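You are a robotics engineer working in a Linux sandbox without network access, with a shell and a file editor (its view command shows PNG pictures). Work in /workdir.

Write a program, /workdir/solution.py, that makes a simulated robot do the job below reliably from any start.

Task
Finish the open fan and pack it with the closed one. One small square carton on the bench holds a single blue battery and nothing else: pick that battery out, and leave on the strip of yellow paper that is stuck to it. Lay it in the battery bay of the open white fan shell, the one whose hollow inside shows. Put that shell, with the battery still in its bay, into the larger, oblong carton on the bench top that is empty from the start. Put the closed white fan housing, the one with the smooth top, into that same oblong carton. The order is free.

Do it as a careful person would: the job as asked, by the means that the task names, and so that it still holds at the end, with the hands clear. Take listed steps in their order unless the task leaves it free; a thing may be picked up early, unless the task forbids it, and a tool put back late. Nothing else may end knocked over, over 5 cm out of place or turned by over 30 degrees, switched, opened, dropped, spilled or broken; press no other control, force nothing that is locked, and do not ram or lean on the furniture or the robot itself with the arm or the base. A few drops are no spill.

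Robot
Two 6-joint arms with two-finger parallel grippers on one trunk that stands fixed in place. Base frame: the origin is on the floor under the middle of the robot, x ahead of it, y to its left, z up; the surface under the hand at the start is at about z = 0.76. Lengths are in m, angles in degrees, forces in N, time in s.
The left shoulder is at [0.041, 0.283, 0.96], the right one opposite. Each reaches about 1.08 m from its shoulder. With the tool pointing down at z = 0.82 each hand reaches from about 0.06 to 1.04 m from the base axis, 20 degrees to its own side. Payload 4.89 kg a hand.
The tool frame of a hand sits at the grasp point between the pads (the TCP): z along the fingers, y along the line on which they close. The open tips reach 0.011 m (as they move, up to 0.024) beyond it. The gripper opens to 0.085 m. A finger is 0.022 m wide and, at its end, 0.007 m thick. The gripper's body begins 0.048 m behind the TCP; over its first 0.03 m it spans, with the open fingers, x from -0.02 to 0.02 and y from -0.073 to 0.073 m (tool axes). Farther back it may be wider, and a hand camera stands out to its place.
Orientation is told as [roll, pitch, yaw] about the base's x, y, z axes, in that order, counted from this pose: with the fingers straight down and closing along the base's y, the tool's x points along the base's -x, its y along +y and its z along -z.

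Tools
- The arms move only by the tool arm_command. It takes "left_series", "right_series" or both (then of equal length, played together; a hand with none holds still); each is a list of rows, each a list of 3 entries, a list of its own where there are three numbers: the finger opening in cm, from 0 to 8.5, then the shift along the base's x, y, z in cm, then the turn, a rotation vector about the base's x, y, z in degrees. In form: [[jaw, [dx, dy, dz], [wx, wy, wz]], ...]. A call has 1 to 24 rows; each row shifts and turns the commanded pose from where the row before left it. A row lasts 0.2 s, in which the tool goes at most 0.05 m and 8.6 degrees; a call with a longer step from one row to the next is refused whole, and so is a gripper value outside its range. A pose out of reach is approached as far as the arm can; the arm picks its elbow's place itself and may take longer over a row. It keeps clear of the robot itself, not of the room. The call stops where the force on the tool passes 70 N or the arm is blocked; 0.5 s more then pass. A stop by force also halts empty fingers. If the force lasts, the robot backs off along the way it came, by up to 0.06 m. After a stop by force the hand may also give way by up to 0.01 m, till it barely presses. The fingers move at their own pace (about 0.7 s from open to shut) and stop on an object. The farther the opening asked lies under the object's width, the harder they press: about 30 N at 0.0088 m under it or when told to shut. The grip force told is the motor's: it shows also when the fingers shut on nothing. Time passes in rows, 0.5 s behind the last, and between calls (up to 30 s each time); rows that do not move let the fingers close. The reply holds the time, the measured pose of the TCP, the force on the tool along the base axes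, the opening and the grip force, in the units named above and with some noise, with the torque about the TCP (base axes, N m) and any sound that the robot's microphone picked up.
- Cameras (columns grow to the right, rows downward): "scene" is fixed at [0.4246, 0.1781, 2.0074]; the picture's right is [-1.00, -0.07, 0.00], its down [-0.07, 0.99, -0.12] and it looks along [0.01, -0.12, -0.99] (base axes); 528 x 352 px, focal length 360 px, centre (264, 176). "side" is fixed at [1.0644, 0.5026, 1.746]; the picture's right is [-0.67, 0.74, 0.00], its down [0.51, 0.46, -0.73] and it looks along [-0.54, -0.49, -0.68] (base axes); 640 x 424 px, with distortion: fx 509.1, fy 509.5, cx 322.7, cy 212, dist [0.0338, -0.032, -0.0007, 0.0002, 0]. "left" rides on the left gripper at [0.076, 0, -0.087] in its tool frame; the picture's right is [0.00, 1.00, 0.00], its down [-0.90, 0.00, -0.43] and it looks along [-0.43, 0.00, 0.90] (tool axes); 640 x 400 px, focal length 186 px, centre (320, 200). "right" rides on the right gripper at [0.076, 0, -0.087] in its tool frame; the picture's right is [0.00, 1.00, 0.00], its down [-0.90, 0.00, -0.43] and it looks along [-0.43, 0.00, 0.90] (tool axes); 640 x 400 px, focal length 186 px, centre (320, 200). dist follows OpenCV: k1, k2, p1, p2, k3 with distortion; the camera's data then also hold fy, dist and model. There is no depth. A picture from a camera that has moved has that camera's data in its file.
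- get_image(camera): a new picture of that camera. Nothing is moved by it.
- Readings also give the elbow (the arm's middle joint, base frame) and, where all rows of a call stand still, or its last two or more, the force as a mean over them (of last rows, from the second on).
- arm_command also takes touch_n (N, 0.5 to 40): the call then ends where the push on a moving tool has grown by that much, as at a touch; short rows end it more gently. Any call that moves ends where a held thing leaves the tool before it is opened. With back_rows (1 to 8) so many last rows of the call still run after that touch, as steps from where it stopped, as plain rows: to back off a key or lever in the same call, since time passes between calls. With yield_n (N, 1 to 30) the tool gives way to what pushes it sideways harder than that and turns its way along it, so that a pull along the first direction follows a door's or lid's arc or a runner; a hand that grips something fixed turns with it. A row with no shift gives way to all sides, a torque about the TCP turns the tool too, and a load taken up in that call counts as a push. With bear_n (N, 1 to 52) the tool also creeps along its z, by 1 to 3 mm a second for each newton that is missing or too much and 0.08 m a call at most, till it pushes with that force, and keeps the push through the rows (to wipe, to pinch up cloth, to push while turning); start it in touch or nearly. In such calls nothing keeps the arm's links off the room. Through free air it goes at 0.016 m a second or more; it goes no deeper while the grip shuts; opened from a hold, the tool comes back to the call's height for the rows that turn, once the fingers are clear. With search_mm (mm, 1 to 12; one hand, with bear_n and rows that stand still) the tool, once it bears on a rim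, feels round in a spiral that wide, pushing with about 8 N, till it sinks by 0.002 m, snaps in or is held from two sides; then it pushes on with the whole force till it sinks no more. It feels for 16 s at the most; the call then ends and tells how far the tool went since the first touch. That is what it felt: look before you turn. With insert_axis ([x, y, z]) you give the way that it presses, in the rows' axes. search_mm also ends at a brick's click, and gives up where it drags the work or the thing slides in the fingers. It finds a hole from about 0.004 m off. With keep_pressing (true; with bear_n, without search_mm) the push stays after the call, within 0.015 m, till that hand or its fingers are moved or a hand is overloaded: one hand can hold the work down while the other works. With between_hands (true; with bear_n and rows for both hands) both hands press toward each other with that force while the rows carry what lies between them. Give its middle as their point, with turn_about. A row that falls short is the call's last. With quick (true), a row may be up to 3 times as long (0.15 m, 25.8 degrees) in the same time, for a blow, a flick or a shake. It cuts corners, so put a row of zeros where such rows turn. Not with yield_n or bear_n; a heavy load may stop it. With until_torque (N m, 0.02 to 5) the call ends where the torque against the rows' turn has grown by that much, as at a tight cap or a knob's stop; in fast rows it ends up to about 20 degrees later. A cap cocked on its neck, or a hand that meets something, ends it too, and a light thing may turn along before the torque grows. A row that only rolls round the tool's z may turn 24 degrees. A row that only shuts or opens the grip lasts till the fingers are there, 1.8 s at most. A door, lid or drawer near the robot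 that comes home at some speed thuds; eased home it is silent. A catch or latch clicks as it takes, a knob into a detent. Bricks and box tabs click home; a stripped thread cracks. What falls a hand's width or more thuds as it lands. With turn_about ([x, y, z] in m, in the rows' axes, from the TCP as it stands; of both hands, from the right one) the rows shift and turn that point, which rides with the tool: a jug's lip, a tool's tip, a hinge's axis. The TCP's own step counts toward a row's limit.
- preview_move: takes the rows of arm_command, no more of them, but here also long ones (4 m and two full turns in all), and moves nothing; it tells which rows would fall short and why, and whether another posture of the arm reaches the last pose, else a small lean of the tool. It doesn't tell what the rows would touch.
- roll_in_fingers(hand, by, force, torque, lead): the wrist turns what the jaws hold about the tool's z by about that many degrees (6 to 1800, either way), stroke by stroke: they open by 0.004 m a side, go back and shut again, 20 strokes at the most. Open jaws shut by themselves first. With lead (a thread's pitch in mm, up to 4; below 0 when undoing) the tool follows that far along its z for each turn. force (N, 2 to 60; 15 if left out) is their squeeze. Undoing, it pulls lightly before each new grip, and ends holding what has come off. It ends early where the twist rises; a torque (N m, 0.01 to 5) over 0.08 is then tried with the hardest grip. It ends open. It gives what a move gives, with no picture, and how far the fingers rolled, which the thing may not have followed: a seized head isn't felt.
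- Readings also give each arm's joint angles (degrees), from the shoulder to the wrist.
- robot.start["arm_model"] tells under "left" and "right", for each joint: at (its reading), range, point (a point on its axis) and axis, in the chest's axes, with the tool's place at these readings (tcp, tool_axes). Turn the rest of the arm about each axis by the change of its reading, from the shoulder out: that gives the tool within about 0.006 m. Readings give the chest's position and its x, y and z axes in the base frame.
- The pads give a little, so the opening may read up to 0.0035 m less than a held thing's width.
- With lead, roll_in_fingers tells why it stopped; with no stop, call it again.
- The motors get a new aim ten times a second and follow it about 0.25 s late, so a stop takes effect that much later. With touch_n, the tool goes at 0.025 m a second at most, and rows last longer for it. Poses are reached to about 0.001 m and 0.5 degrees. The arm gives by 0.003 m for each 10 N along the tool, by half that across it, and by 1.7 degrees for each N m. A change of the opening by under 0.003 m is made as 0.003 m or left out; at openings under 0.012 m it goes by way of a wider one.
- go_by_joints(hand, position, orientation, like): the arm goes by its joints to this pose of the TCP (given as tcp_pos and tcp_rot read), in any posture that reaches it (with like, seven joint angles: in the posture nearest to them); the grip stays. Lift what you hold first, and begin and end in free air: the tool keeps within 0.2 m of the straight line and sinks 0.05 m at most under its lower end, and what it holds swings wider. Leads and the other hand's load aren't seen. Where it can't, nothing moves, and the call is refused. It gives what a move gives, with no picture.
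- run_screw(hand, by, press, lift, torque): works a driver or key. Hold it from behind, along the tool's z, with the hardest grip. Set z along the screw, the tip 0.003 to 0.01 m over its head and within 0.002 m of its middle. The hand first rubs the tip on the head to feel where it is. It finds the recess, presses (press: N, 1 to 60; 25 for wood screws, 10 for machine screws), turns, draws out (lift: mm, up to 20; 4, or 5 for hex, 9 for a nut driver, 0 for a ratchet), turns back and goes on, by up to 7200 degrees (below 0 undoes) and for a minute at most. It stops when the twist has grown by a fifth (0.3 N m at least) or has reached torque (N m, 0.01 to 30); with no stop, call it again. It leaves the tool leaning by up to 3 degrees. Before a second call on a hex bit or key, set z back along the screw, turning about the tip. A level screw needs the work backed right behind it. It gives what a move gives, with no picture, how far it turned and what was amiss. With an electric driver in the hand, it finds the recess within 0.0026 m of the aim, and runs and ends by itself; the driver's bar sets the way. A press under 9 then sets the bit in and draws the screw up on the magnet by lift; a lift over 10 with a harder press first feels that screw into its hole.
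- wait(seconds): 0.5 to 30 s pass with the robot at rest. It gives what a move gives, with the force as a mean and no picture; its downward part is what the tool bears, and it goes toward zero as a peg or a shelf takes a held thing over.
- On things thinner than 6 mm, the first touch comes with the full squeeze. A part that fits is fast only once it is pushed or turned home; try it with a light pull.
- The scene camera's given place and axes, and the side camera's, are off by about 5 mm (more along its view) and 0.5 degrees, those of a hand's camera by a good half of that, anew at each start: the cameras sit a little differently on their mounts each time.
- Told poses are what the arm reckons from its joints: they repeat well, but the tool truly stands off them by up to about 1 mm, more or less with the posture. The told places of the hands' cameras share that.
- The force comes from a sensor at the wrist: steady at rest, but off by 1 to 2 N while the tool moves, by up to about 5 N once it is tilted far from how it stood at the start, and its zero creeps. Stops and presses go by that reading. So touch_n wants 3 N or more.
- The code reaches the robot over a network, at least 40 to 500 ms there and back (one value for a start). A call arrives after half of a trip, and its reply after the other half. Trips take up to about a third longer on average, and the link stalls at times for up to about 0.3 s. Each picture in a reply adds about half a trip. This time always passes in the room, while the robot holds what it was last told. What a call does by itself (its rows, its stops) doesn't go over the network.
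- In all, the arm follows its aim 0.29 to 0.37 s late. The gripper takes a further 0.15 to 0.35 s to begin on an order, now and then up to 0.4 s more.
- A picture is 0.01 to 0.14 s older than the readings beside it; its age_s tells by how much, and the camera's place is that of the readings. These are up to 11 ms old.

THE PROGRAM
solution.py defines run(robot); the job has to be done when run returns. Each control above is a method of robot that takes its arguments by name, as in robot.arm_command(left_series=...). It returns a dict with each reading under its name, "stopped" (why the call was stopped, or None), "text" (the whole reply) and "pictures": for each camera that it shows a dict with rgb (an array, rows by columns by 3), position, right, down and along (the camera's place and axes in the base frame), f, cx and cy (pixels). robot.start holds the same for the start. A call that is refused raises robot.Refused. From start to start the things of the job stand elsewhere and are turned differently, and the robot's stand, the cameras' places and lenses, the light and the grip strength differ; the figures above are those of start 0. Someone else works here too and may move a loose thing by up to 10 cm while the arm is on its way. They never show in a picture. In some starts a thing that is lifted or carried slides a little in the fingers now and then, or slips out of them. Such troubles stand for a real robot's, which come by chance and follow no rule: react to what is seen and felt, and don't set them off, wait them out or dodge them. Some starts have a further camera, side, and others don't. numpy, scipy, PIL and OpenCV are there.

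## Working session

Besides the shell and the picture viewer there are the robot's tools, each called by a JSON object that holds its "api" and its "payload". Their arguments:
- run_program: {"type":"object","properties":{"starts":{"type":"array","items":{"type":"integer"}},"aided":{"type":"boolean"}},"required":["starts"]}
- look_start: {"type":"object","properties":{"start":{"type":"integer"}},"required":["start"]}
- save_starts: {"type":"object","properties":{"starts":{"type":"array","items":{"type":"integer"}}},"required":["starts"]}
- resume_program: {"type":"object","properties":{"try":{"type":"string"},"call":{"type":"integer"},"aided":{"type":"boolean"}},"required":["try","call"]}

Start 0 reads:
time_s: 0.0
left_tcp_pos: [0.5998, 0.2104, 1.1274]
left_tcp_rot: [0.0, 0.0, 0.0]
left_force: [0.0, 0.0, 0.0]
left_ft_torque: [0.0, 0.0, 0.0]
left_gripper_width: 0.0851
left_grasp_force: 0.0
left_joint angles: [7.8, 9.7, 0.0, 81.7, 91.4, 90.0, 7.8]
left_elbow: [0.13, 0.4031, 1.3789]
right_tcp_pos: [0.6117, -0.3742, 1.1515]
right_tcp_rot: [-0.2, -0.1, 0.0]
right_force: [0.0, 0.0, 0.0]
right_ft_torque: [0.0, 0.0, 0.0]
right_gripper_width: 0.0851
right_grasp_force: 0.0
right_joint angles: [-9.2, 6.1, 0.0, 82.3, 88.5, 90.1, -9.2]
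right_elbow: [0.1059, -0.42, 1.3829]
chest position: [-0.0, 0.0, 0.96]
chest axes: [[1.0, -0.0002, 0.0], [0.0002, 1.0, 0.0], [0.0, 0.0, 1.0]]
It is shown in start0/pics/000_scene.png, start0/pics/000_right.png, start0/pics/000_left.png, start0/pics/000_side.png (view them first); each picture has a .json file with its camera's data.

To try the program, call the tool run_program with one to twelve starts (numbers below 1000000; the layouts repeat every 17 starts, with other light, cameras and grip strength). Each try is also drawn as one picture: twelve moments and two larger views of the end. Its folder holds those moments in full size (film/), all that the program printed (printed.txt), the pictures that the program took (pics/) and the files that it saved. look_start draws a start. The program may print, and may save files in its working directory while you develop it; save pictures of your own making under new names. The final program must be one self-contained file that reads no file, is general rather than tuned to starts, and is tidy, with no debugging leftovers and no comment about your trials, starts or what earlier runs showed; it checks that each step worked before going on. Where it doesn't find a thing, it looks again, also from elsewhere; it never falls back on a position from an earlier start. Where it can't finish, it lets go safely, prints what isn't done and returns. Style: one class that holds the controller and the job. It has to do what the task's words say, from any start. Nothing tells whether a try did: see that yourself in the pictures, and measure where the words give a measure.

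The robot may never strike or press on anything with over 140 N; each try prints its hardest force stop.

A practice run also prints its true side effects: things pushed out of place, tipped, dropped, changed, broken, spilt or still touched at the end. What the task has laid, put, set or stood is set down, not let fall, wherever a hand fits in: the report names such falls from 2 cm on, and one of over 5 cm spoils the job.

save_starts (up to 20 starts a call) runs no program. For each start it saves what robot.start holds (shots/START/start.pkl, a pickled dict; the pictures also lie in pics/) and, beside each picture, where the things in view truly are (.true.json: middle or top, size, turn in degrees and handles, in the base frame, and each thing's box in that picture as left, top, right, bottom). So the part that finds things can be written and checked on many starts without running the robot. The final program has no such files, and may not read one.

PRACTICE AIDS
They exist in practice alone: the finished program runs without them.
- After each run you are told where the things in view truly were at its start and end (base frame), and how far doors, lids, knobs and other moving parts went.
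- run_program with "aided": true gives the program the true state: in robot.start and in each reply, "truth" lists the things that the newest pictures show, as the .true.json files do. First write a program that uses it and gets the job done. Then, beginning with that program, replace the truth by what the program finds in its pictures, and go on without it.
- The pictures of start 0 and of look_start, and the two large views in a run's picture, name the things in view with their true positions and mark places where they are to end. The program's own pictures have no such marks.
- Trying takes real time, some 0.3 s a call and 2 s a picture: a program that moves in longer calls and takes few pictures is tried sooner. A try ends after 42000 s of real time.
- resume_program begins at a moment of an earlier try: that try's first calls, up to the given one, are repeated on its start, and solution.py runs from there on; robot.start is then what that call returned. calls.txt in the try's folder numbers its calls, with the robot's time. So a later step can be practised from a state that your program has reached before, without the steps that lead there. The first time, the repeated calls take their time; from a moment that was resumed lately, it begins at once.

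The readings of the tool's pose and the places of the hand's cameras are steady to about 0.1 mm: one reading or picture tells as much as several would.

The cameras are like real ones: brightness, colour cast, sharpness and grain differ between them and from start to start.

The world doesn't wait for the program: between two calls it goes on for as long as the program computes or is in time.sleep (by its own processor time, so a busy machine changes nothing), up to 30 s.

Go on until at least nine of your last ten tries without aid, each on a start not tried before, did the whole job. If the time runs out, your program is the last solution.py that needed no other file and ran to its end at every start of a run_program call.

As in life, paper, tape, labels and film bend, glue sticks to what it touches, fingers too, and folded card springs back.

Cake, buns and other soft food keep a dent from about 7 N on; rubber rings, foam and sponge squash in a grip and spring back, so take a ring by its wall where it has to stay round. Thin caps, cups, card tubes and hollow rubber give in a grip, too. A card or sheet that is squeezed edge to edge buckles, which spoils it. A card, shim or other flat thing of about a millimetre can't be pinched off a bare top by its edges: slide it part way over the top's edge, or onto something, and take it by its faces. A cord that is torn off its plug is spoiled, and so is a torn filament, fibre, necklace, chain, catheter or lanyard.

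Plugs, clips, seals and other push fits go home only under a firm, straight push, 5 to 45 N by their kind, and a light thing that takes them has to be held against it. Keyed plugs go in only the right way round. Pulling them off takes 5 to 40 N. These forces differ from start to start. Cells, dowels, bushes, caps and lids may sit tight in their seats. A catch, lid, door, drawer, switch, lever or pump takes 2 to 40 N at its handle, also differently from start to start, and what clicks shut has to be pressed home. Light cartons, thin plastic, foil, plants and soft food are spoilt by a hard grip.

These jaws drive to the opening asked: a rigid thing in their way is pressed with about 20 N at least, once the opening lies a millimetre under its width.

```bash
cd /workdir; ls -laR . | head -50; cat start0/pics/*.json | head -200; nproc; free -g; python3 -c "import numpy, scipy, cv2, PIL; print(numpy.__version__, scipy.__version__, cv2.__version__, PIL.__version__)"; pip list 2>/dev/null
```

```text
.:
total 16
drwxr-xr-x  4 agent agent 4096 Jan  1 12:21 .
drwxr-xr-x 22 root  root  4096 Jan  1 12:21 ..
drwxr-xr-x  2 agent agent 4096 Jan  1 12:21 pics
drwxr-xr-x  3 agent agent 4096 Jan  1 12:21 start0

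./pics:
total 8
drwxr-xr-x 2 agent agent 4096 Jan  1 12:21 .
drwxr-xr-x 4 agent agent 4096 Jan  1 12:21 ..

./start0:
total 12
drwxr-xr-x 3 agent agent 4096 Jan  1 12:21 .
drwxr-xr-x 4 agent agent 4096 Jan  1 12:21 ..
drwxr-xr-x 2 agent agent 4096 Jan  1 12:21 pics

./start0/pics:
total 1384
drwxr-xr-x 2 agent agent   4096 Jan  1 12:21 .
drwxr-xr-x 3 agent agent   4096 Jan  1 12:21 ..
-rw-r--r-- 1 agent agent    196 Jan  1  1970 000_left.json
-rw-r--r-- 1 agent agent 300848 Jan  1  1970 000_left.png
-rw-r--r-- 1 agent agent    194 Jan  1  1970 000_right.json
-rw-r--r-- 1 agent agent 339546 Jan  1  1970 000_right.png
-rw-r--r-- 1 agent agent    199 Jan  1  1970 000_scene.json
-rw-r--r-- 1 agent agent 310956 Jan  1  1970 000_scene.png
-rw-r--r-- 1 agent agent    275 Jan  1  1970 000_side.json
-rw-r--r-- 1 agent agent 434993 Jan  1  1970 000_side.png
{"position": [0.5228, 0.2105, 1.2143], "right": [0.0024, 1.0, -0.0011], "down": [0.9026, -0.0016, 0.4304], "along": [0.4304, -0.002, -0.9026], "f": 186.5, "cx": 320.0, "cy": 200.0, "age_s": 0.037}{"position": [0.5346, -0.3738, 1.238], "right": [0.0014, 1.0, -0.0034], "down": [0.902, 0.0002, 0.4316], "along": [0.4316, -0.0037, -0.902], "f": 186.5, "cx": 320.0, "cy": 200.0, "age_s": 0.045}{"position": [0.4246, 0.1781, 2.0074], "right": [-0.9973, -0.0739, 0.0], "down": [-0.0733, 0.9895, -0.1245], "along": [0.0092, -0.1242, -0.9922], "f": 360.4, "cx": 264.0, "cy": 176.0, "age_s": 0.085}{"position": [1.0644, 0.5026, 1.746], "right": [-0.6686, 0.7437, 0.0], "down": [0.5074, 0.4562, -0.7311], "along": [-0.5437, -0.4888, -0.6823], "f": 509.1, "cx": 322.7, "cy": 212.0, "fy": 509.5, "dist": [0.0338, -0.032, -0.0007, 0.0002, 0], "model": "radial", "age_s": 0.067}2
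               total        used        free      shared  buff/cache   available
Mem:               3           0           3           0           0           3
Swap:              0           0           0
2.3.5 1.16.1 4.12.0 12.3.0
```

View /workdir/start0/pics/000_scene.png

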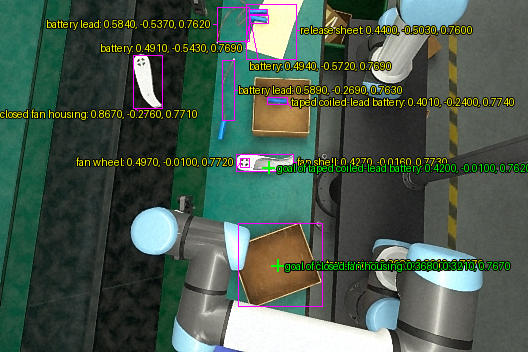

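View /workdir/start0/pics/000_side.png

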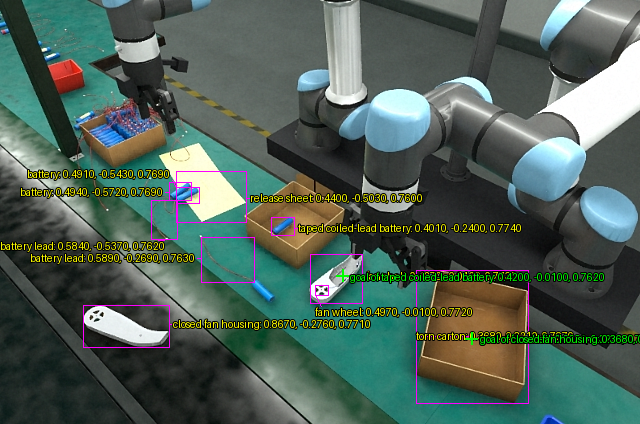

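View /workdir/start0/pics/000_left.png

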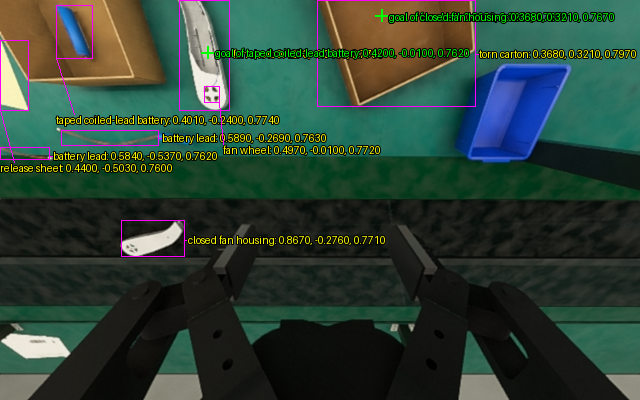

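View /workdir/start0/pics/000_right.png

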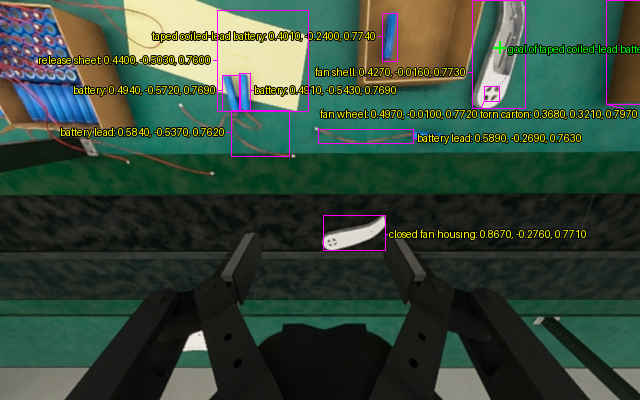

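{"api": "save_starts", "payload": {"starts": [0,1,2,3,4,5,6,7,8,9,10,11,12,13,14,15,16]}}

```text
shots/0: start.pkl, pics/000_scene.true.json, pics/000_right.true.json, pics/000_left.true.json, pics/000_side.true.json
shots/1: start.pkl, pics/000_scene.true.json, pics/000_right.true.json, pics/000_left.true.json, pics/000_side.true.json
shots/2: start.pkl, pics/000_scene.true.json, pics/000_right.true.json, pics/000_left.true.json, pics/000_side.true.json
shots/3: start.pkl, pics/000_scene.true.json, pics/000_right.true.json, pics/000_left.true.json, pics/000_side.true.json
shots/4: start.pkl, pics/000_scene.true.json, pics/000_right.true.json, pics/000_left.true.json, pics/000_side.true.json
shots/5: start.pkl, pics/000_scene.true.json, pics/000_right.true.json, pics/000_left.true.json, pics/000_side.true.json
shots/6: start.pkl, pics/000_scene.true.json, pics/000_right.true.json, pics/000_left.true.json, pics/000_side.true.json
shots/7: start.pkl, pics/000_scene.true.json, pics/000_right.true.json, pics/000_left.true.json, pics/000_side.true.json
shots/8: start.pkl, pics/000_scene.true.json, pics/000_right.true.json, pics/000_left.true.json, pics/000_side.true.json
shots/9: start.pkl, pics/000_scene.true.json, pics/000_right.true.json, pics/000_left.true.json, pics/000_side.true.json
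shots/10: start.pkl, pics/000_scene.true.json, pics/000_right.true.json, pics/000_left.true.json, pics/000_side.true.json
shots/11: start.pkl, pics/000_scene.true.json, pics/000_right.true.json, pics/000_left.true.json, pics/000_side.true.json
shots/12: start.pkl, pics/000_scene.true.json, pics/000_right.true.json, pics/000_left.true.json, pics/000_side.true.json
shots/13: start.pkl, pics/000_scene.true.json, pics/000_right.true.json, pics/000_left.true.json, pics/000_side.true.json
shots/14: start.pkl, pics/000_scene.true.json, pics/000_right.true.json, pics/000_left.true.json, pics/000_side.true.json
shots/15: start.pkl, pics/000_scene.true.json, pics/000_right.true.json, pics/000_left.true.json, pics/000_side.true.json
shots/16: start.pkl, pics/000_scene.true.json, pics/000_right.true.json, pics/000_left.true.json, pics/000_side.true.json
```

```bash
cd /workdir; ls -R shots/0; cat shots/0/pics/000_scene.true.json; echo; python3 -c "
import pickle
d=pickle.load(open('shots/0/start.pkl','rb'))
for k,v in d.items():
    if k=='pictures':
        for c,p in v.items(): print(c,{a:(b if a!='rgb' else b.shape) for a,b in p.items()})
    else: print(k,':',v)
"
```

```text
shots/0:
pics
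start.pkl

shots/0/pics:
000_left.json
000_left.png
000_left.true.json
000_right.json
000_right.png
000_right.true.json
000_scene.json
000_scene.png
000_scene.true.json
000_side.json
000_side.png
000_side.true.json
{"time_s": 0.0, "things": [{"name": "taped coiled-lead battery", "centre": [0.401, -0.24, 0.774], "size": [0.071, 0.018, 0.019], "yaw": 0.0, "tilt": 0, "foot_top_z": [0.764, 0.784], "box": [267, 97, 287, 104]}, {"name": "battery bay", "top": [0.42, -0.01, 0.762], "size": [0.08, 0.023], "yaw": 0.0}, {"name": "fan shell", "centre": [0.427, -0.016, 0.773], "size": [0.195, 0.067, 0.026], "yaw": 0.0, "tilt": 0, "foot_top_z": [0.76, 0.786], "box": [236, 154, 293, 171]}, {"name": "torn carton", "centre": [0.368, 0.321, 0.797], "size": [0.2, 0.24, 0.075], "yaw": 114.0, "tilt": 0, "foot_top_z": [0.76, 0.835], "box": [238, 223, 322, 306]}, {"name": "closed fan housing", "centre": [0.867, -0.276, 0.771], "size": [0.195, 0.067, 0.025], "yaw": -73.0, "tilt": 0, "foot_top_z": [0.758, 0.783], "box": [133, 55, 162, 108]}, {"name": "battery lead", "centre": [0.589, -0.269, 0.763], "corners": [[0.582, -0.154, 0.769], [0.582, -0.154, 0.769], [0.568, -0.382, 0.762], [0.568, -0.382, 0.762]], "top_z": 0.769, "box": [222, 60, 234, 120]}, {"name": "battery lead", "centre": [0.584, -0.537, 0.762], "corners": [[0.633, -0.456, 0.761], [0.633, -0.449, 0.761], [0.525, -0.547, 0.769], [0.553, -0.588, 0.761]], "top_z": 0.769, "box": [217, 7, 249, 41]}, {"name": "fan wheel", "centre": [0.497, -0.01, 0.772], "moves": "turns", "axis": [0.0, 0.0, 1.0], "pivot": [0.497, -0.01, 0.77], "now": 0.0, "shut_open": [0.0, 360.0], "box": [240, 158, 249, 167]}, {"name": "battery", "centre": [0.491, -0.543, 0.769], "size": [0.068, 0.018, 0.018], "yaw": -5.0, "tilt": 0, "foot_top_z": [0.76, 0.778], "box": [249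, 15, 268, 23]}, {"name": "release sheet", "centre": [0.44, -0.503, 0.76], "corners": [[0.528, -0.431, 0.76], [0.392, -0.4, 0.76], [0.351, -0.575, 0.761], [0.488, -0.606, 0.762]], "top_z": 0.762, "own_corners": [[0.392, -0.4, 0.76], [0.351, -0.575, 0.761], [0.488, -0.606, 0.762], [0.528, -0.431, 0.76]], "lies_open": 1.0, "box": [246, 4, 296, 59]}, {"name": "battery", "centre": [0.494, -0.572, 0.769], "size": [0.068, 0.018, 0.018], "yaw": 6.0, "tilt": 1, "foot_top_z": [0.76, 0.779], "box": [249, 9, 267, 14]}]}
stopped : None
text : time_s: 0.0
left_tcp_pos: [0.5998, 0.2104, 1.1274]
left_tcp_rot: [0.0, 0.0, 0.0]
left_force: [0.0, 0.0, 0.0]
left_ft_torque: [0.0, 0.0, 0.0]
left_gripper_width: 0.0851
left_grasp_force: 0.0
left_joint angles: [7.8, 9.7, 0.0, 81.7, 91.4, 90.0, 7.8]
left_elbow: [0.13, 0.4031, 1.3789]
right_tcp_pos: [0.6117, -0.3742, 1.1515]
right_tcp_rot: [-0.2, -0.1, 0.0]
right_force: [0.0, 0.0, 0.0]
right_ft_torque: [0.0, 0.0, 0.0]
right_gripper_width: 0.0851
right_grasp_force: 0.0
right_joint angles: [-9.2, 6.1, 0.0, 82.3, 88.5, 90.1, -9.2]
right_elbow: [0.1059, -0.42, 1.3829]
chest position: [-0.0, 0.0, 0.96]
chest axes: [[1.0, -0.0002, 0.0], [0.0002, 1.0, 0.0], [0.0, 0.0, 1.0]]
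time_s : 0.0
left_tcp_pos : [0.5998, 0.2104, 1.1274]
left_tcp_rot : [0.0, 0.0, 0.0]
left_force : [0.0, 0.0, 0.0]
left_ft_torque : [0.0, 0.0, 0.0]
left_gripper_width : 0.0851
left_grasp_force : 0.0
left_joint angles : [7.8, 9.7, 0.0, 81.7, 91.4, 90.0, 7.8]
left_elbow : [0.13, 0.4031, 1.3789]
right_tcp_pos : [0.6117, -0.3742, 1.1515]
right_tcp_rot : [-0.2, -0.1, 0.0]
right_force : [0.0, 0.0, 0.0]
right_ft_torque : [0.0, 0.0, 0.0]
right_gripper_width : 0.0851
right_grasp_force : 0.0
right_joint angles : [-9.2, 6.1, 0.0, 82.3, 88.5, 90.1, -9.2]
right_elbow : [0.1059, -0.42, 1.3829]
chest position : [-0.0, 0.0, 0.96]
chest axes : [[1.0, -0.0002, 0.0], [0.0002, 1.0, 0.0], [0.0, 0.0, 1.0]]
scene {'position': array([0.4246, 0.1781, 2.0074]), 'right': array([-0.9973, -0.0739,  0.    ]), 'down': array([-0.0733,  0.9895, -0.1245]), 'along': array([ 0.0092, -0.1242, -0.9922]), 'f': 360.4, 'cx': 264.0, 'cy': 176.0, 'age_s': 0.085, 'rgb': (352, 528, 3)}
right {'position': array([ 0.5346, -0.3738,  1.238 ]), 'right': array([ 0.0014,  1.    , -0.0034]), 'down': array([9.020e-01, 2.000e-04, 4.316e-01]), 'along': array([ 0.4316, -0.0037, -0.902 ]), 'f': 186.5, 'cx': 320.0, 'cy': 200.0, 'age_s': 0.045, 'rgb': (400, 640, 3)}
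left {'position': array([0.5228, 0.2105, 1.2143]), 'right': array([ 0.0024,  1.    , -0.0011]), 'down': array([ 0.9026, -0.0016,  0.4304]), 'along': array([ 0.4304, -0.002 , -0.9026]), 'f': 186.5, 'cx': 320.0, 'cy': 200.0, 'age_s': 0.037, 'rgb': (400, 640, 3)}
side {'position': array([1.0644, 0.5026, 1.746 ]), 'right': array([-0.6686,  0.7437,  0.    ]), 'down': array([ 0.5074,  0.4562, -0.7311]), 'along': array([-0.5437, -0.4888, -0.6823]), 'f': 509.1, 'cx': 322.7, 'cy': 212.0, 'fy': 509.5, 'dist': array([ 0.0338, -0.032 , -0.0007,  0.0002,  0.    ]), 'model': 'radial', 'age_s': 0.067, 'rgb': (424, 640, 3)}
arm_model : {'left': {'at': [7.85, 9.65, 0.0, 81.73, 91.4, 89.99, 7.82], 'range': [[-170.0, 170.0], [-95.0, 112.0], [0.0, 0.0], [2.0, 164.0], [-66.0, 273.0], [-170.0, 170.0], [-175.0, 175.0]], 'point': [[0.06, 0.42, 0.0], [0.0412, 0.2833, 0.0], [0.0412, 0.2833, 0.0], [0.1296, 0.4033, 0.419], [0.5179, 0.3498, 0.4095], [0.5005, 0.224, 0.4095], [0.5996, 0.2103, 0.3095]], 'axis': [[0.0, 0.0, -1.0], [0.1366, 0.9906, 0.0], [0.0, 0.0, 0.0], [0.1366, 0.9906, 0.0], [-0.1366, -0.9906, 0.0], [0.9906, -0.1366, 0.0003], [-0.0002, 0.0002, 1.0]], 'slides': [False, False, False, False, False, False, False], 'tcp': [0.5996, 0.2103, 0.1675], 'tool_axes': [[-1.0, 0.0005, -0.0002], [0.0005, 1.0, -0.0002], [0.0002, -0.0002, -1.0]]}, 'right': {'at': [-9.19, 6.12, 0.0, 82.28, 88.51, 90.14, -9.2], 'range': [[-170.0, 170.0], [-95.0, 112.0], [0.0, 0.0], [2.0, 164.0], [-66.0, 273.0], [-170.0, 170.0], [-175.0, 175.0]], 'point': [[0.06, -0.42, 0.0], [0.082, -0.2838, 0.0], [0.082, -0.2838, 0.0], [0.1059, -0.4203, 0.4226], [0.4927, -0.4829, 0.4335], [0.513, -0.3575, 0.4335], [0.6118, -0.3737, 0.3336]], 'axis': [[0.0, 0.0, 1.0], [0.1596, 0.9872, 0.0], [0.0, 0.0, 0.0], [0.1596, 0.9872, 0.0], [-0.1596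, -0.9872, 0.0], [-0.9872, 0.1596, -0.0018], [0.0013, -0.0027, -1.0]], 'slides': [False, False, False, False, False, False, False], 'tcp': [0.612, -0.3741, 0.1916], 'tool_axes': [[-1.0, -0.0002, -0.0013], [-0.0002, 1.0, -0.0027], [0.0013, -0.0027, -1.0]]}}
```

```bash
cd /workdir; mkdir -p dev; cat > dev/summ.py <<'E'
import pickle,json,glob,sys
for s in range(17):
    d=pickle.load(open(f'shots/{s}/start.pkl','rb'))
    th={}
    for f in sorted(glob.glob(f'shots/{s}/pics/*.true.json')):
        for t in json.load(open(f))['things']:
            th[(t['name'],tuple(t.get('centre',t.get('top'))))]=t
    print('==',s,list(d['pictures']),d['left_tcp_pos'],d['right_tcp_pos'],d['chest position'],d['chest axes'][0], d['pictures']['scene']['position'], d['pictures']['scene']['f'], d['pictures']['scene']['rgb'].shape, d['pictures']['left']['f'])
    for (n,c),t in sorted(th.items()):
        if n in('battery lead',): continue
        print('   ',n,c,t.get('size'),t.get('yaw'),t.get('tilt'),t.get('foot_top_z'))
E
python3 dev/summ.py
python3 - <<'E'
from PIL import Image
ims=[Image.open(f'/workdir/shots/{s}/pics/000_scene.png') for s in range(17)]
print([i.size for i in ims])
for k in range(2):
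    W=Image.new('RGB',(528*3,352*3))
    for j,im in enumerate(ims[k*9:k*9+9]):
        W.paste(im,((j%3)*528,(j//3)*352))
    W.save(f'/workdir/dev/m{k}.png')
E
```

```text
== 0 ['scene', 'right', 'left', 'side'] [0.5998, 0.2104, 1.1274] [0.6117, -0.3742, 1.1515] [-0.0, 0.0, 0.96] [1.0, -0.0002, 0.0] [0.4246 0.1781 2.0074] 360.4 (352, 528, 3) 186.5
    battery (0.491, -0.543, 0.769) [0.068, 0.018, 0.018] -5.0 0 [0.76, 0.778]
    battery (0.494, -0.572, 0.769) [0.068, 0.018, 0.018] 6.0 1 [0.76, 0.779]
    battery bay (0.42, -0.01, 0.762) [0.08, 0.023] 0.0 None None
    closed fan housing (0.867, -0.276, 0.771) [0.195, 0.067, 0.025] -73.0 0 [0.758, 0.783]
    fan shell (0.427, -0.016, 0.773) [0.195, 0.067, 0.026] 0.0 0 [0.76, 0.786]
    fan wheel (0.497, -0.01, 0.772) None None None None
    release sheet (0.44, -0.503, 0.76) None None None None
    taped coiled-lead battery (0.401, -0.24, 0.774) [0.071, 0.018, 0.019] 0.0 0 [0.764, 0.784]
    torn carton (0.368, 0.321, 0.797) [0.2, 0.24, 0.075] 114.0 0 [0.76, 0.835]
== 1 ['scene', 'right', 'left', 'side'] [0.5767, 0.1852, 1.0592] [0.5139, -0.2237, 1.1216] [0.0002, 0.0001, 0.9601] [1.0, -0.0002, 0.0] [ 0.1628 -0.7351  1.3216] 426.3 (352, 528, 3) 186.5
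    battery (0.585, -0.12, 0.769) [0.068, 0.018, 0.018] -96.0 0 [0.76, 0.778]
    battery bay (0.42, -0.01, 0.762) [0.08, 0.023] 0.0 None None
    closed fan housing (0.688, -0.148, 0.772) [0.195, 0.067, 0.025] 57.0 0 [0.76, 0.785]
    fan shell (0.427, -0.016, 0.773) [0.195, 0.067, 0.026] 0.0 0 [0.76, 0.786]
    fan wheel (0.497, -0.01, 0.772) None None None None
    fan wheel (0.721, -0.087, 0.771) None None None None
    small carton (0.385, -0.205, 0.798) [0.186, 0.19, 0.076] -88.0 0 [0.76, 0.836]
    taped coiled-lead battery (0.401, -0.24, 0.774) [0.071, 0.018, 0.019] 0.0 0 [0.764, 0.784]
    torn carton (0.486, 0.206, 0.797) [0.2, 0.24, 0.075] -173.0 0 [0.76, 0.835]
== 2 ['scene', 'right', 'left', 'side'] [0.5435, 0.1367, 1.0499] [0.5324, -0.3778, 1.0991] [-0.0001, 0.0, 0.9598] [1.0, -0.0002, 0.0] [0.0497 0.8297 1.3871] 384.2 (352, 528, 3) 186.5
    battery (0.491, -0.543, 0.769) [0.068, 0.018, 0.018] -5.0 0 [0.76, 0.778]
    battery (0.494, -0.572, 0.769) [0.068, 0.018, 0.018] 6.0 1 [0.76, 0.779]
    battery (0.585, -0.12, 0.769) [0.068, 0.018, 0.018] -96.0 0 [0.76, 0.778]
    battery bay (0.42, -0.01, 0.762) [0.08, 0.023] 0.0 None None
    closed fan housing (0.695, -0.522, 0.772) [0.195, 0.067, 0.025] -116.0 0 [0.76, 0.785]
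    fan shell (0.427, -0.016, 0.773) [0.195, 0.067, 0.026] 0.0 0 [0.76, 0.786]
    fan wheel (0.497, -0.01, 0.772) None None None None
    fan wheel (0.67, -0.587, 0.771) None None None None
    release sheet (0.44, -0.503, 0.76) None None None None
    small carton (0.385, -0.205, 0.798) [0.186, 0.19, 0.076] -88.0 0 [0.76, 0.836]
    taped coiled-lead battery (0.401, -0.24, 0.774) [0.071, 0.018, 0.019] 0.0 0 [0.764, 0.784]
    torn carton (0.425, 0.295, 0.797) [0.2, 0.24, 0.075] 142.0 0 [0.76, 0.835]
== 3 ['scene', 'right', 'left', 'side'] [0.5472, 0.1206, 1.1049] [0.4666, -0.3103, 1.124] [0.0001, 0.0001, 0.9601] [1.0, -0.0002, 0.0] [ 1.0517 -0.588   1.24  ] 389.7 (352, 528, 3) 186.5
    battery (0.491, -0.543, 0.769) [0.068, 0.018, 0.018] -5.0 0 [0.76, 0.778]
    battery (0.494, -0.572, 0.769) [0.068, 0.018, 0.018] 6.0 1 [0.76, 0.779]
    battery (0.585, -0.12, 0.769) [0.068, 0.018, 0.018] -96.0 0 [0.76, 0.778]
    battery bay (0.42, -0.01, 0.762) [0.08, 0.023] 0.0 None None
    closed fan housing (0.684, -0.137, 0.772) [0.195, 0.067, 0.025] -133.0 0 [0.759, 0.786]
    fan shell (0.427, -0.016, 0.773) [0.195, 0.067, 0.026] 0.0 0 [0.76, 0.786]
    fan wheel (0.497, -0.01, 0.772) None None None None
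    fan wheel (0.641, -0.192, 0.772) None None None None
    release sheet (0.44, -0.503, 0.76) None None None None
    small carton (0.385, -0.205, 0.798) [0.186, 0.19, 0.076] -88.0 0 [0.76, 0.836]
    taped coiled-lead battery (0.401, -0.24, 0.774) [0.071, 0.018, 0.019] 0.0 0 [0.764, 0.784]
    torn carton (0.451, 0.159, 0.797) [0.2, 0.24, 0.075] -97.0 0 [0.76, 0.835]
== 4 ['scene', 'right', 'left', 'side'] [0.6475, 0.3256, 1.0511] [0.5247, -0.196, 1.0756] [-0.0, -0.0001, 0.96] [1.0, 0.0, 0.0] [ 0.0111 -0.6635  1.2933] 431.4 (352, 528, 3) 186.5
    battery (0.585, -0.12, 0.769) [0.068, 0.018, 0.018] -96.0 0 [0.76, 0.778]
    battery bay (0.421, -0.01, 0.762) [0.08, 0.023] 0.0 None None
    closed fan housing (0.805, -0.165, 0.772) [0.195, 0.067, 0.025] -3.0 1 [0.758, 0.785]
    fan shell (0.428, -0.016, 0.773) [0.195, 0.067, 0.026] 0.0 0 [0.76, 0.786]
    fan wheel (0.497, -0.01, 0.772) None None None None
    parts bin (0.539, 0.58, 0.793) [0.122, 0.166, 0.066] -90.0 0 [0.76, 0.826]
    release sheet (0.44, -0.503, 0.76) None None None None
    small carton (0.385, -0.205, 0.798) [0.186, 0.19, 0.076] -88.0 0 [0.76, 0.836]
    taped coiled-lead battery (0.402, -0.24, 0.774) [0.071, 0.018, 0.019] 0.0 0 [0.764, 0.784]
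    torn carton (0.37, 0.349, 0.797) [0.2, 0.24, 0.075] 72.0 0 [0.76, 0.835]
== 5 ['scene', 'right', 'left', 'side'] [0.5562, 0.0686, 1.1009] [0.6262, -0.4667, 1.1475] [0.0002, -0.0001, 0.96] [1.0, -0.0002, 0.0] [0.2254 0.012  1.9373] 285.9 (352, 528, 3) 186.5
    battery (0.541, -0.593, 0.769) [0.068, 0.018, 0.018] -5.0 0 [0.76, 0.778]
    battery (0.544, -0.622, 0.769) [0.068, 0.018, 0.018] 6.0 1 [0.76, 0.779]
    battery (0.635, -0.17, 0.769) [0.068, 0.018, 0.018] -96.0 0 [0.76, 0.778]
    battery bay (0.47, -0.06, 0.762) [0.08, 0.023] 0.0 None None
    closed fan housing (0.855, -0.554, 0.772) [0.195, 0.067, 0.025] -4.0 1 [0.758, 0.785]
    fan shell (0.477, -0.066, 0.773) [0.195, 0.067, 0.026] 0.0 0 [0.76, 0.786]
    fan wheel (0.547, -0.06, 0.772) None None None None
    release sheet (0.49, -0.553, 0.76) None None None None
    taped coiled-lead battery (0.451, -0.29, 0.774) [0.071, 0.018, 0.019] 0.0 0 [0.764, 0.784]
    torn carton (0.423, 0.126, 0.797) [0.2, 0.24, 0.075] -109.0 0 [0.76, 0.835]
== 6 ['scene', 'right', 'left', 'side'] [0.5291, 0.1857, 1.0997] [0.5672, -0.2903, 1.0479] [0.0001, 0.0002, 0.9601] [1.0, -0.0002, 0.0] [0.1863 0.1523 1.8643] 344.3 (352, 528, 3) 186.5
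    battery (0.491, -0.543, 0.769) [0.068, 0.018, 0.018] -5.0 0 [0.76, 0.778]
    battery (0.494, -0.572, 0.769) [0.068, 0.018, 0.018] 6.0 1 [0.76, 0.779]
    battery (0.585, -0.12, 0.769) [0.068, 0.018, 0.018] -96.0 0 [0.76, 0.778]
    battery bay (0.42, -0.01, 0.762) [0.08, 0.023] 0.0 None None
    closed fan housing (0.772, -0.137, 0.771) [0.195, 0.067, 0.025] 92.0 0 [0.758, 0.783]
    fan shell (0.427, -0.016, 0.773) [0.195, 0.067, 0.026] 0.0 0 [0.76, 0.786]
    fan wheel (0.497, -0.01, 0.772) None None None None
    fan wheel (0.764, -0.068, 0.77) None None None None
    release sheet (0.44, -0.503, 0.76) None None None None
    small carton (0.385, -0.205, 0.798) [0.186, 0.19, 0.076] -88.0 0 [0.76, 0.836]
    taped coiled-lead battery (0.401, -0.24, 0.774) [0.071, 0.018, 0.019] 0.0 0 [0.764, 0.784]
    torn carton (0.523, 0.377, 0.797) [0.2, 0.24, 0.075] 86.0 0 [0.76, 0.835]
== 7 ['scene', 'right', 'left', 'side'] [0.4741, 0.0145, 1.1114] [0.4456, -0.4799, 1.1245] [0.0, 0.0002, 0.9601] [1.0, -0.0002, 0.0] [0.9958 0.7467 1.2929] 402.9 (352, 528, 3) 186.5
    battery (0.491, -0.593, 0.769) [0.068, 0.018, 0.018] -5.0 0 [0.76, 0.778]
    battery (0.494, -0.622, 0.769) [0.068, 0.018, 0.018] 6.0 1 [0.76, 0.779]
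    battery (0.585, -0.17, 0.769) [0.068, 0.018, 0.018] -96.0 0 [0.76, 0.778]
    battery bay (0.42, -0.06, 0.762) [0.08, 0.023] 0.0 None None
    closed fan housing (0.804, -0.647, 0.772) [0.195, 0.067, 0.025] -44.0 1 [0.758, 0.785]
    fan shell (0.427, -0.066, 0.773) [0.195, 0.067, 0.026] 0.0 0 [0.76, 0.786]
    fan wheel (0.497, -0.06, 0.772) None None None None
    release sheet (0.393, -0.712, 0.76) None None None None
    release sheet (0.44, -0.553, 0.76) None None None None
    small carton (0.385, -0.255, 0.798) [0.186, 0.19, 0.076] -88.0 0 [0.76, 0.836]
    taped coiled-lead battery (0.401, -0.29, 0.774) [0.071, 0.018, 0.019] 0.0 0 [0.764, 0.784]
    torn carton (0.346, 0.169, 0.797) [0.2, 0.24, 0.075] -17.0 0 [0.76, 0.835]
== 8 ['scene', 'right', 'left', 'side'] [0.5432, 0.1364, 1.0954] [0.5282, -0.4698, 1.1449] [-0.0, -0.0, 0.96] [1.0, 0.0, 0.0] [ 0.8824 -0.5652  2.2616] 338.9 (352, 528, 3) 186.5
    battery (0.491, -0.543, 0.769) [0.068, 0.018, 0.018] -5.0 0 [0.76, 0.778]
    battery (0.494, -0.572, 0.769) [0.068, 0.018, 0.018] 6.0 1 [0.76, 0.779]
    battery (0.585, -0.12, 0.769) [0.068, 0.018, 0.018] -96.0 0 [0.76, 0.778]
    battery bay (0.421, -0.01, 0.762) [0.08, 0.023] 0.0 None None
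    closed fan housing (0.814, -0.51, 0.772) [0.195, 0.067, 0.025] 29.0 1 [0.758, 0.785]
    fan shell (0.428, -0.016, 0.773) [0.195, 0.067, 0.026] 0.0 0 [0.76, 0.786]
    fan wheel (0.497, -0.01, 0.772) None None None None
    release sheet (0.44, -0.503, 0.76) None None None None
    taped coiled-lead battery (0.402, -0.24, 0.774) [0.071, 0.018, 0.019] 0.0 0 [0.764, 0.784]
    torn carton (0.398, 0.179, 0.797) [0.2, 0.24, 0.075] 178.0 0 [0.76, 0.835]
== 9 ['scene', 'right', 'left', 'side'] [0.5519, 0.0979, 1.131] [0.593, -0.4373, 1.1552] [-0.0001, -0.0001, 0.96] [1.0, 0.0, 0.0] [0.0893 0.9227 1.3408] 386.4 (352, 528, 3) 186.5
    battery (0.441, -0.543, 0.769) [0.068, 0.018, 0.018] -5.0 0 [0.76, 0.778]
    battery (0.444, -0.572, 0.769) [0.068, 0.018, 0.018] 6.0 1 [0.76, 0.779]
    battery (0.535, -0.12, 0.769) [0.068, 0.018, 0.018] -96.0 0 [0.76, 0.778]
    battery bay (0.371, -0.01, 0.762) [0.08, 0.023] 0.0 None None
    closed fan housing (0.756, -0.514, 0.772) [0.195, 0.067, 0.025] -155.0 1 [0.758, 0.785]
    fan shell (0.378, -0.016, 0.773) [0.195, 0.067, 0.026] 0.0 0 [0.76, 0.786]
    fan wheel (0.447, -0.01, 0.772) None None None None
    fan wheel (0.695, -0.548, 0.771) None None None None
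    release sheet (0.39, -0.503, 0.76) None None None None
    taped coiled-lead battery (0.352, -0.24, 0.774) [0.071, 0.018, 0.019] 0.0 0 [0.764, 0.784]
    torn carton (0.349, 0.335, 0.797) [0.2, 0.24, 0.075] 69.0 0 [0.76, 0.835]
== 10 ['scene', 'right', 'left', 'side'] [0.466, 0.0891, 1.1481] [0.6073, -0.3495, 1.1199] [0.0, -0.0, 0.9601] [1.0, 0.0, 0.0] [ 1.1061 -0.7198  1.317 ] 342.3 (352, 528, 3) 186.5
    battery (0.491, -0.593, 0.769) [0.068, 0.018, 0.018] -5.0 0 [0.76, 0.778]
    battery (0.585, -0.17, 0.769) [0.068, 0.018, 0.018] -96.0 0 [0.76, 0.778]
    battery bay (0.421, -0.06, 0.762) [0.08, 0.023] 0.0 None None
    closed fan housing (0.8, -0.261, 0.772) [0.195, 0.067, 0.025] -46.0 1 [0.758, 0.785]
    fan shell (0.428, -0.066, 0.773) [0.195, 0.067, 0.026] 0.0 0 [0.76, 0.786]
    fan wheel (0.497, -0.06, 0.772) None None None None
    fan wheel (0.852, -0.307, 0.77) None None None None
    release sheet (0.44, -0.553, 0.76) None None None None
    small carton (0.385, -0.255, 0.798) [0.186, 0.19, 0.076] -88.0 0 [0.76, 0.836]
    taped coiled-lead battery (0.402, -0.29, 0.774) [0.071, 0.018, 0.019] 0.0 0 [0.764, 0.784]
    torn carton (0.437, 0.132, 0.797) [0.2, 0.24, 0.075] 124.0 0 [0.76, 0.835]
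== 11 ['scene', 'right', 'left', 'side'] [0.5583, 0.0521, 1.0513] [0.6474, -0.465, 1.1047] [0.0002, -0.0002, 0.9599] [1.0, -0.0002, 0.0] [0.9101 0.8238 1.2956] 483.6 (352, 528, 3) 186.5
    battery (0.491, -0.593, 0.769) [0.068, 0.018, 0.018] -5.0 0 [0.76, 0.778]
    battery (0.494, -0.622, 0.769) [0.068, 0.018, 0.018] 6.0 1 [0.76, 0.779]
    battery (0.585, -0.17, 0.769) [0.068, 0.018, 0.018] -96.0 0 [0.76, 0.778]
    battery bay (0.42, -0.06, 0.762) [0.08, 0.023] 0.0 None None
    closed fan housing (0.806, -0.461, 0.771) [0.195, 0.067, 0.025] 110.0 0 [0.758, 0.783]
    fan shell (0.427, -0.066, 0.773) [0.195, 0.067, 0.026] 0.0 0 [0.76, 0.786]
    fan wheel (0.497, -0.06, 0.772) None None None None
    fan wheel (0.777, -0.397, 0.77) None None None None
    release sheet (0.44, -0.553, 0.76) None None None None
    small carton (0.385, -0.255, 0.798) [0.186, 0.19, 0.076] -88.0 0 [0.76, 0.836]
    taped coiled-lead battery (0.401, -0.29, 0.774) [0.071, 0.018, 0.019] 0.0 0 [0.764, 0.784]
    torn carton (0.355, 0.202, 0.797) [0.2, 0.24, 0.075] 44.0 0 [0.76, 0.835]
== 12 ['scene', 'right', 'left', 'side'] [0.5544, 0.0809, 1.1084] [0.4652, -0.3698, 1.0505] [-0.0, 0.0, 0.96] [1.0, 0.0, 0.0] [0.1033 0.8277 1.3071] 451.7 (352, 528, 3) 186.5
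    battery (0.491, -0.593, 0.769) [0.068, 0.018, 0.018] -5.0 0 [0.76, 0.778]
    battery (0.494, -0.622, 0.769) [0.068, 0.018, 0.018] 6.0 1 [0.76, 0.779]
    battery (0.585, -0.17, 0.769) [0.068, 0.018, 0.018] -96.0 0 [0.76, 0.778]
    battery bay (0.421, -0.06, 0.762) [0.08, 0.023] 0.0 None None
    closed fan housing (0.806, -0.359, 0.772) [0.195, 0.067, 0.025] 8.0 1 [0.758, 0.785]
    fan shell (0.428, -0.066, 0.773) [0.195, 0.067, 0.026] 0.0 0 [0.76, 0.786]
    fan wheel (0.497, -0.06, 0.772) None None None None
    release sheet (0.44, -0.553, 0.76) None None None None
    small carton (0.385, -0.255, 0.798) [0.186, 0.19, 0.076] -88.0 0 [0.76, 0.836]
    taped coiled-lead battery (0.402, -0.29, 0.774) [0.071, 0.018, 0.019] 0.0 0 [0.764, 0.784]
    torn carton (0.426, 0.231, 0.797) [0.2, 0.24, 0.075] -107.0 0 [0.76, 0.835]
== 13 ['scene', 'right', 'left', 'side'] [0.6186, 0.1905, 1.1018] [0.6511, -0.3541, 1.0501] [-0.0001, 0.0, 0.9602] [1.0, -0.0002, 0.0] [0.0618 0.0169 1.9483] 429.3 (352, 528, 3) 186.5
    battery (0.441, -0.543, 0.769) [0.068, 0.018, 0.018] -5.0 0 [0.76, 0.778]
    battery (0.444, -0.572, 0.769) [0.068, 0.018, 0.018] 6.0 1 [0.76, 0.779]
    battery (0.535, -0.12, 0.769) [0.068, 0.018, 0.018] -96.0 0 [0.76, 0.778]
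    battery bay (0.37, -0.01, 0.762) [0.08, 0.023] 0.0 None None
    closed fan housing (0.771, -0.34, 0.771) [0.195, 0.067, 0.025] 98.0 0 [0.758, 0.783]
    fan shell (0.377, -0.016, 0.773) [0.195, 0.067, 0.026] 0.0 0 [0.76, 0.786]
    fan wheel (0.447, -0.01, 0.772) None None None None
    fan wheel (0.755, -0.272, 0.77) None None None None
    release sheet (0.39, -0.503, 0.76) None None None None
    small carton (0.335, -0.205, 0.798) [0.186, 0.19, 0.076] -88.0 0 [0.76, 0.836]
    taped coiled-lead battery (0.351, -0.24, 0.774) [0.071, 0.018, 0.019] 0.0 0 [0.764, 0.784]
    torn carton (0.444, 0.338, 0.797) [0.2, 0.24, 0.075] -36.0 0 [0.76, 0.835]
== 14 ['scene', 'right', 'left', 'side'] [0.4738, 0.0238, 1.1212] [0.5679, -0.4865, 1.0838] [-0.0001, 0.0, 0.96] [1.0, 0.0, 0.0] [0.18   0.7841 1.3138] 436.4 (352, 528, 3) 186.5
    battery (0.491, -0.593, 0.769) [0.068, 0.018, 0.018] -5.0 0 [0.76, 0.778]
    battery (0.494, -0.622, 0.769) [0.068, 0.018, 0.018] 6.0 1 [0.76, 0.779]
    battery (0.585, -0.17, 0.769) [0.068, 0.018, 0.018] -96.0 0 [0.76, 0.778]
    battery bay (0.421, -0.06, 0.762) [0.08, 0.023] 0.0 None None
    closed fan housing (0.701, -0.513, 0.772) [0.195, 0.067, 0.025] -76.0 0 [0.76, 0.785]
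    fan shell (0.428, -0.066, 0.773) [0.195, 0.067, 0.026] 0.0 0 [0.76, 0.786]
    fan wheel (0.497, -0.06, 0.772) None None None None
    fan wheel (0.723, -0.579, 0.771) None None None None
    release sheet (0.393, -0.712, 0.76) None None None None
    release sheet (0.44, -0.553, 0.76) None None None None
    small carton (0.385, -0.255, 0.798) [0.186, 0.19, 0.076] -88.0 0 [0.76, 0.836]
    taped coiled-lead battery (0.402, -0.29, 0.774) [0.071, 0.018, 0.019] 0.0 0 [0.764, 0.784]
    torn carton (0.445, 0.172, 0.797) [0.2, 0.24, 0.075] -30.0 0 [0.76, 0.835]
== 15 ['scene', 'right', 'left', 'side'] [0.6416, 0.1895, 1.0855] [0.5167, -0.2164, 1.1145] [0.0001, 0.0001, 0.9601] [1.0, -0.0002, 0.0] [0.6463 0.2094 1.9772] 424.4 (352, 528, 3) 186.5
    battery (0.585, -0.12, 0.769) [0.068, 0.018, 0.018] -96.0 0 [0.76, 0.778]
    battery bay (0.42, -0.01, 0.762) [0.08, 0.023] 0.0 None None
    closed fan housing (0.828, -0.209, 0.771) [0.195, 0.067, 0.025] -66.0 0 [0.758, 0.783]
    fan shell (0.427, -0.016, 0.773) [0.195, 0.067, 0.026] 0.0 0 [0.76, 0.786]
    fan wheel (0.497, -0.01, 0.772) None None None None
    small carton (0.385, -0.205, 0.798) [0.186, 0.19, 0.076] -88.0 0 [0.76, 0.836]
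    taped coiled-lead battery (0.401, -0.24, 0.774) [0.071, 0.018, 0.019] 0.0 0 [0.764, 0.784]
    torn carton (0.356, 0.34, 0.797) [0.2, 0.24, 0.075] -73.0 0 [0.76, 0.835]
== 16 ['scene', 'right', 'left', 'side'] [0.5984, 0.1838, 1.0873] [0.5392, -0.291, 1.1419] [-0.0, -0.0001, 0.9601] [1.0, -0.0002, 0.0] [ 0.0273 -0.7485  1.3036] 473.3 (352, 528, 3) 186.5
    battery (0.635, -0.17, 0.769) [0.068, 0.018, 0.018] -96.0 0 [0.76, 0.778]
    battery bay (0.47, -0.06, 0.762) [0.08, 0.023] 0.0 None None
    closed fan housing (0.875, -0.213, 0.771) [0.195, 0.067, 0.025] -81.0 0 [0.758, 0.783]
    fan shell (0.477, -0.066, 0.773) [0.195, 0.067, 0.026] 0.0 0 [0.76, 0.786]
    fan wheel (0.547, -0.06, 0.772) None None None None
    small carton (0.435, -0.255, 0.798) [0.186, 0.19, 0.076] -88.0 0 [0.76, 0.836]
    taped coiled-lead battery (0.451, -0.29, 0.774) [0.071, 0.018, 0.019] 0.0 0 [0.764, 0.784]
    torn carton (0.408, 0.185, 0.797) [0.2, 0.24, 0.075] 146.0 0 [0.76, 0.835]
[(528, 352), (528, 352), (528, 352), (528, 352), (528, 352), (528, 352), (528, 352), (528, 352), (528, 352), (528, 352), (528, 352), (528, 352), (528, 352), (528, 352), (528, 352), (528, 352), (528, 352)]
```

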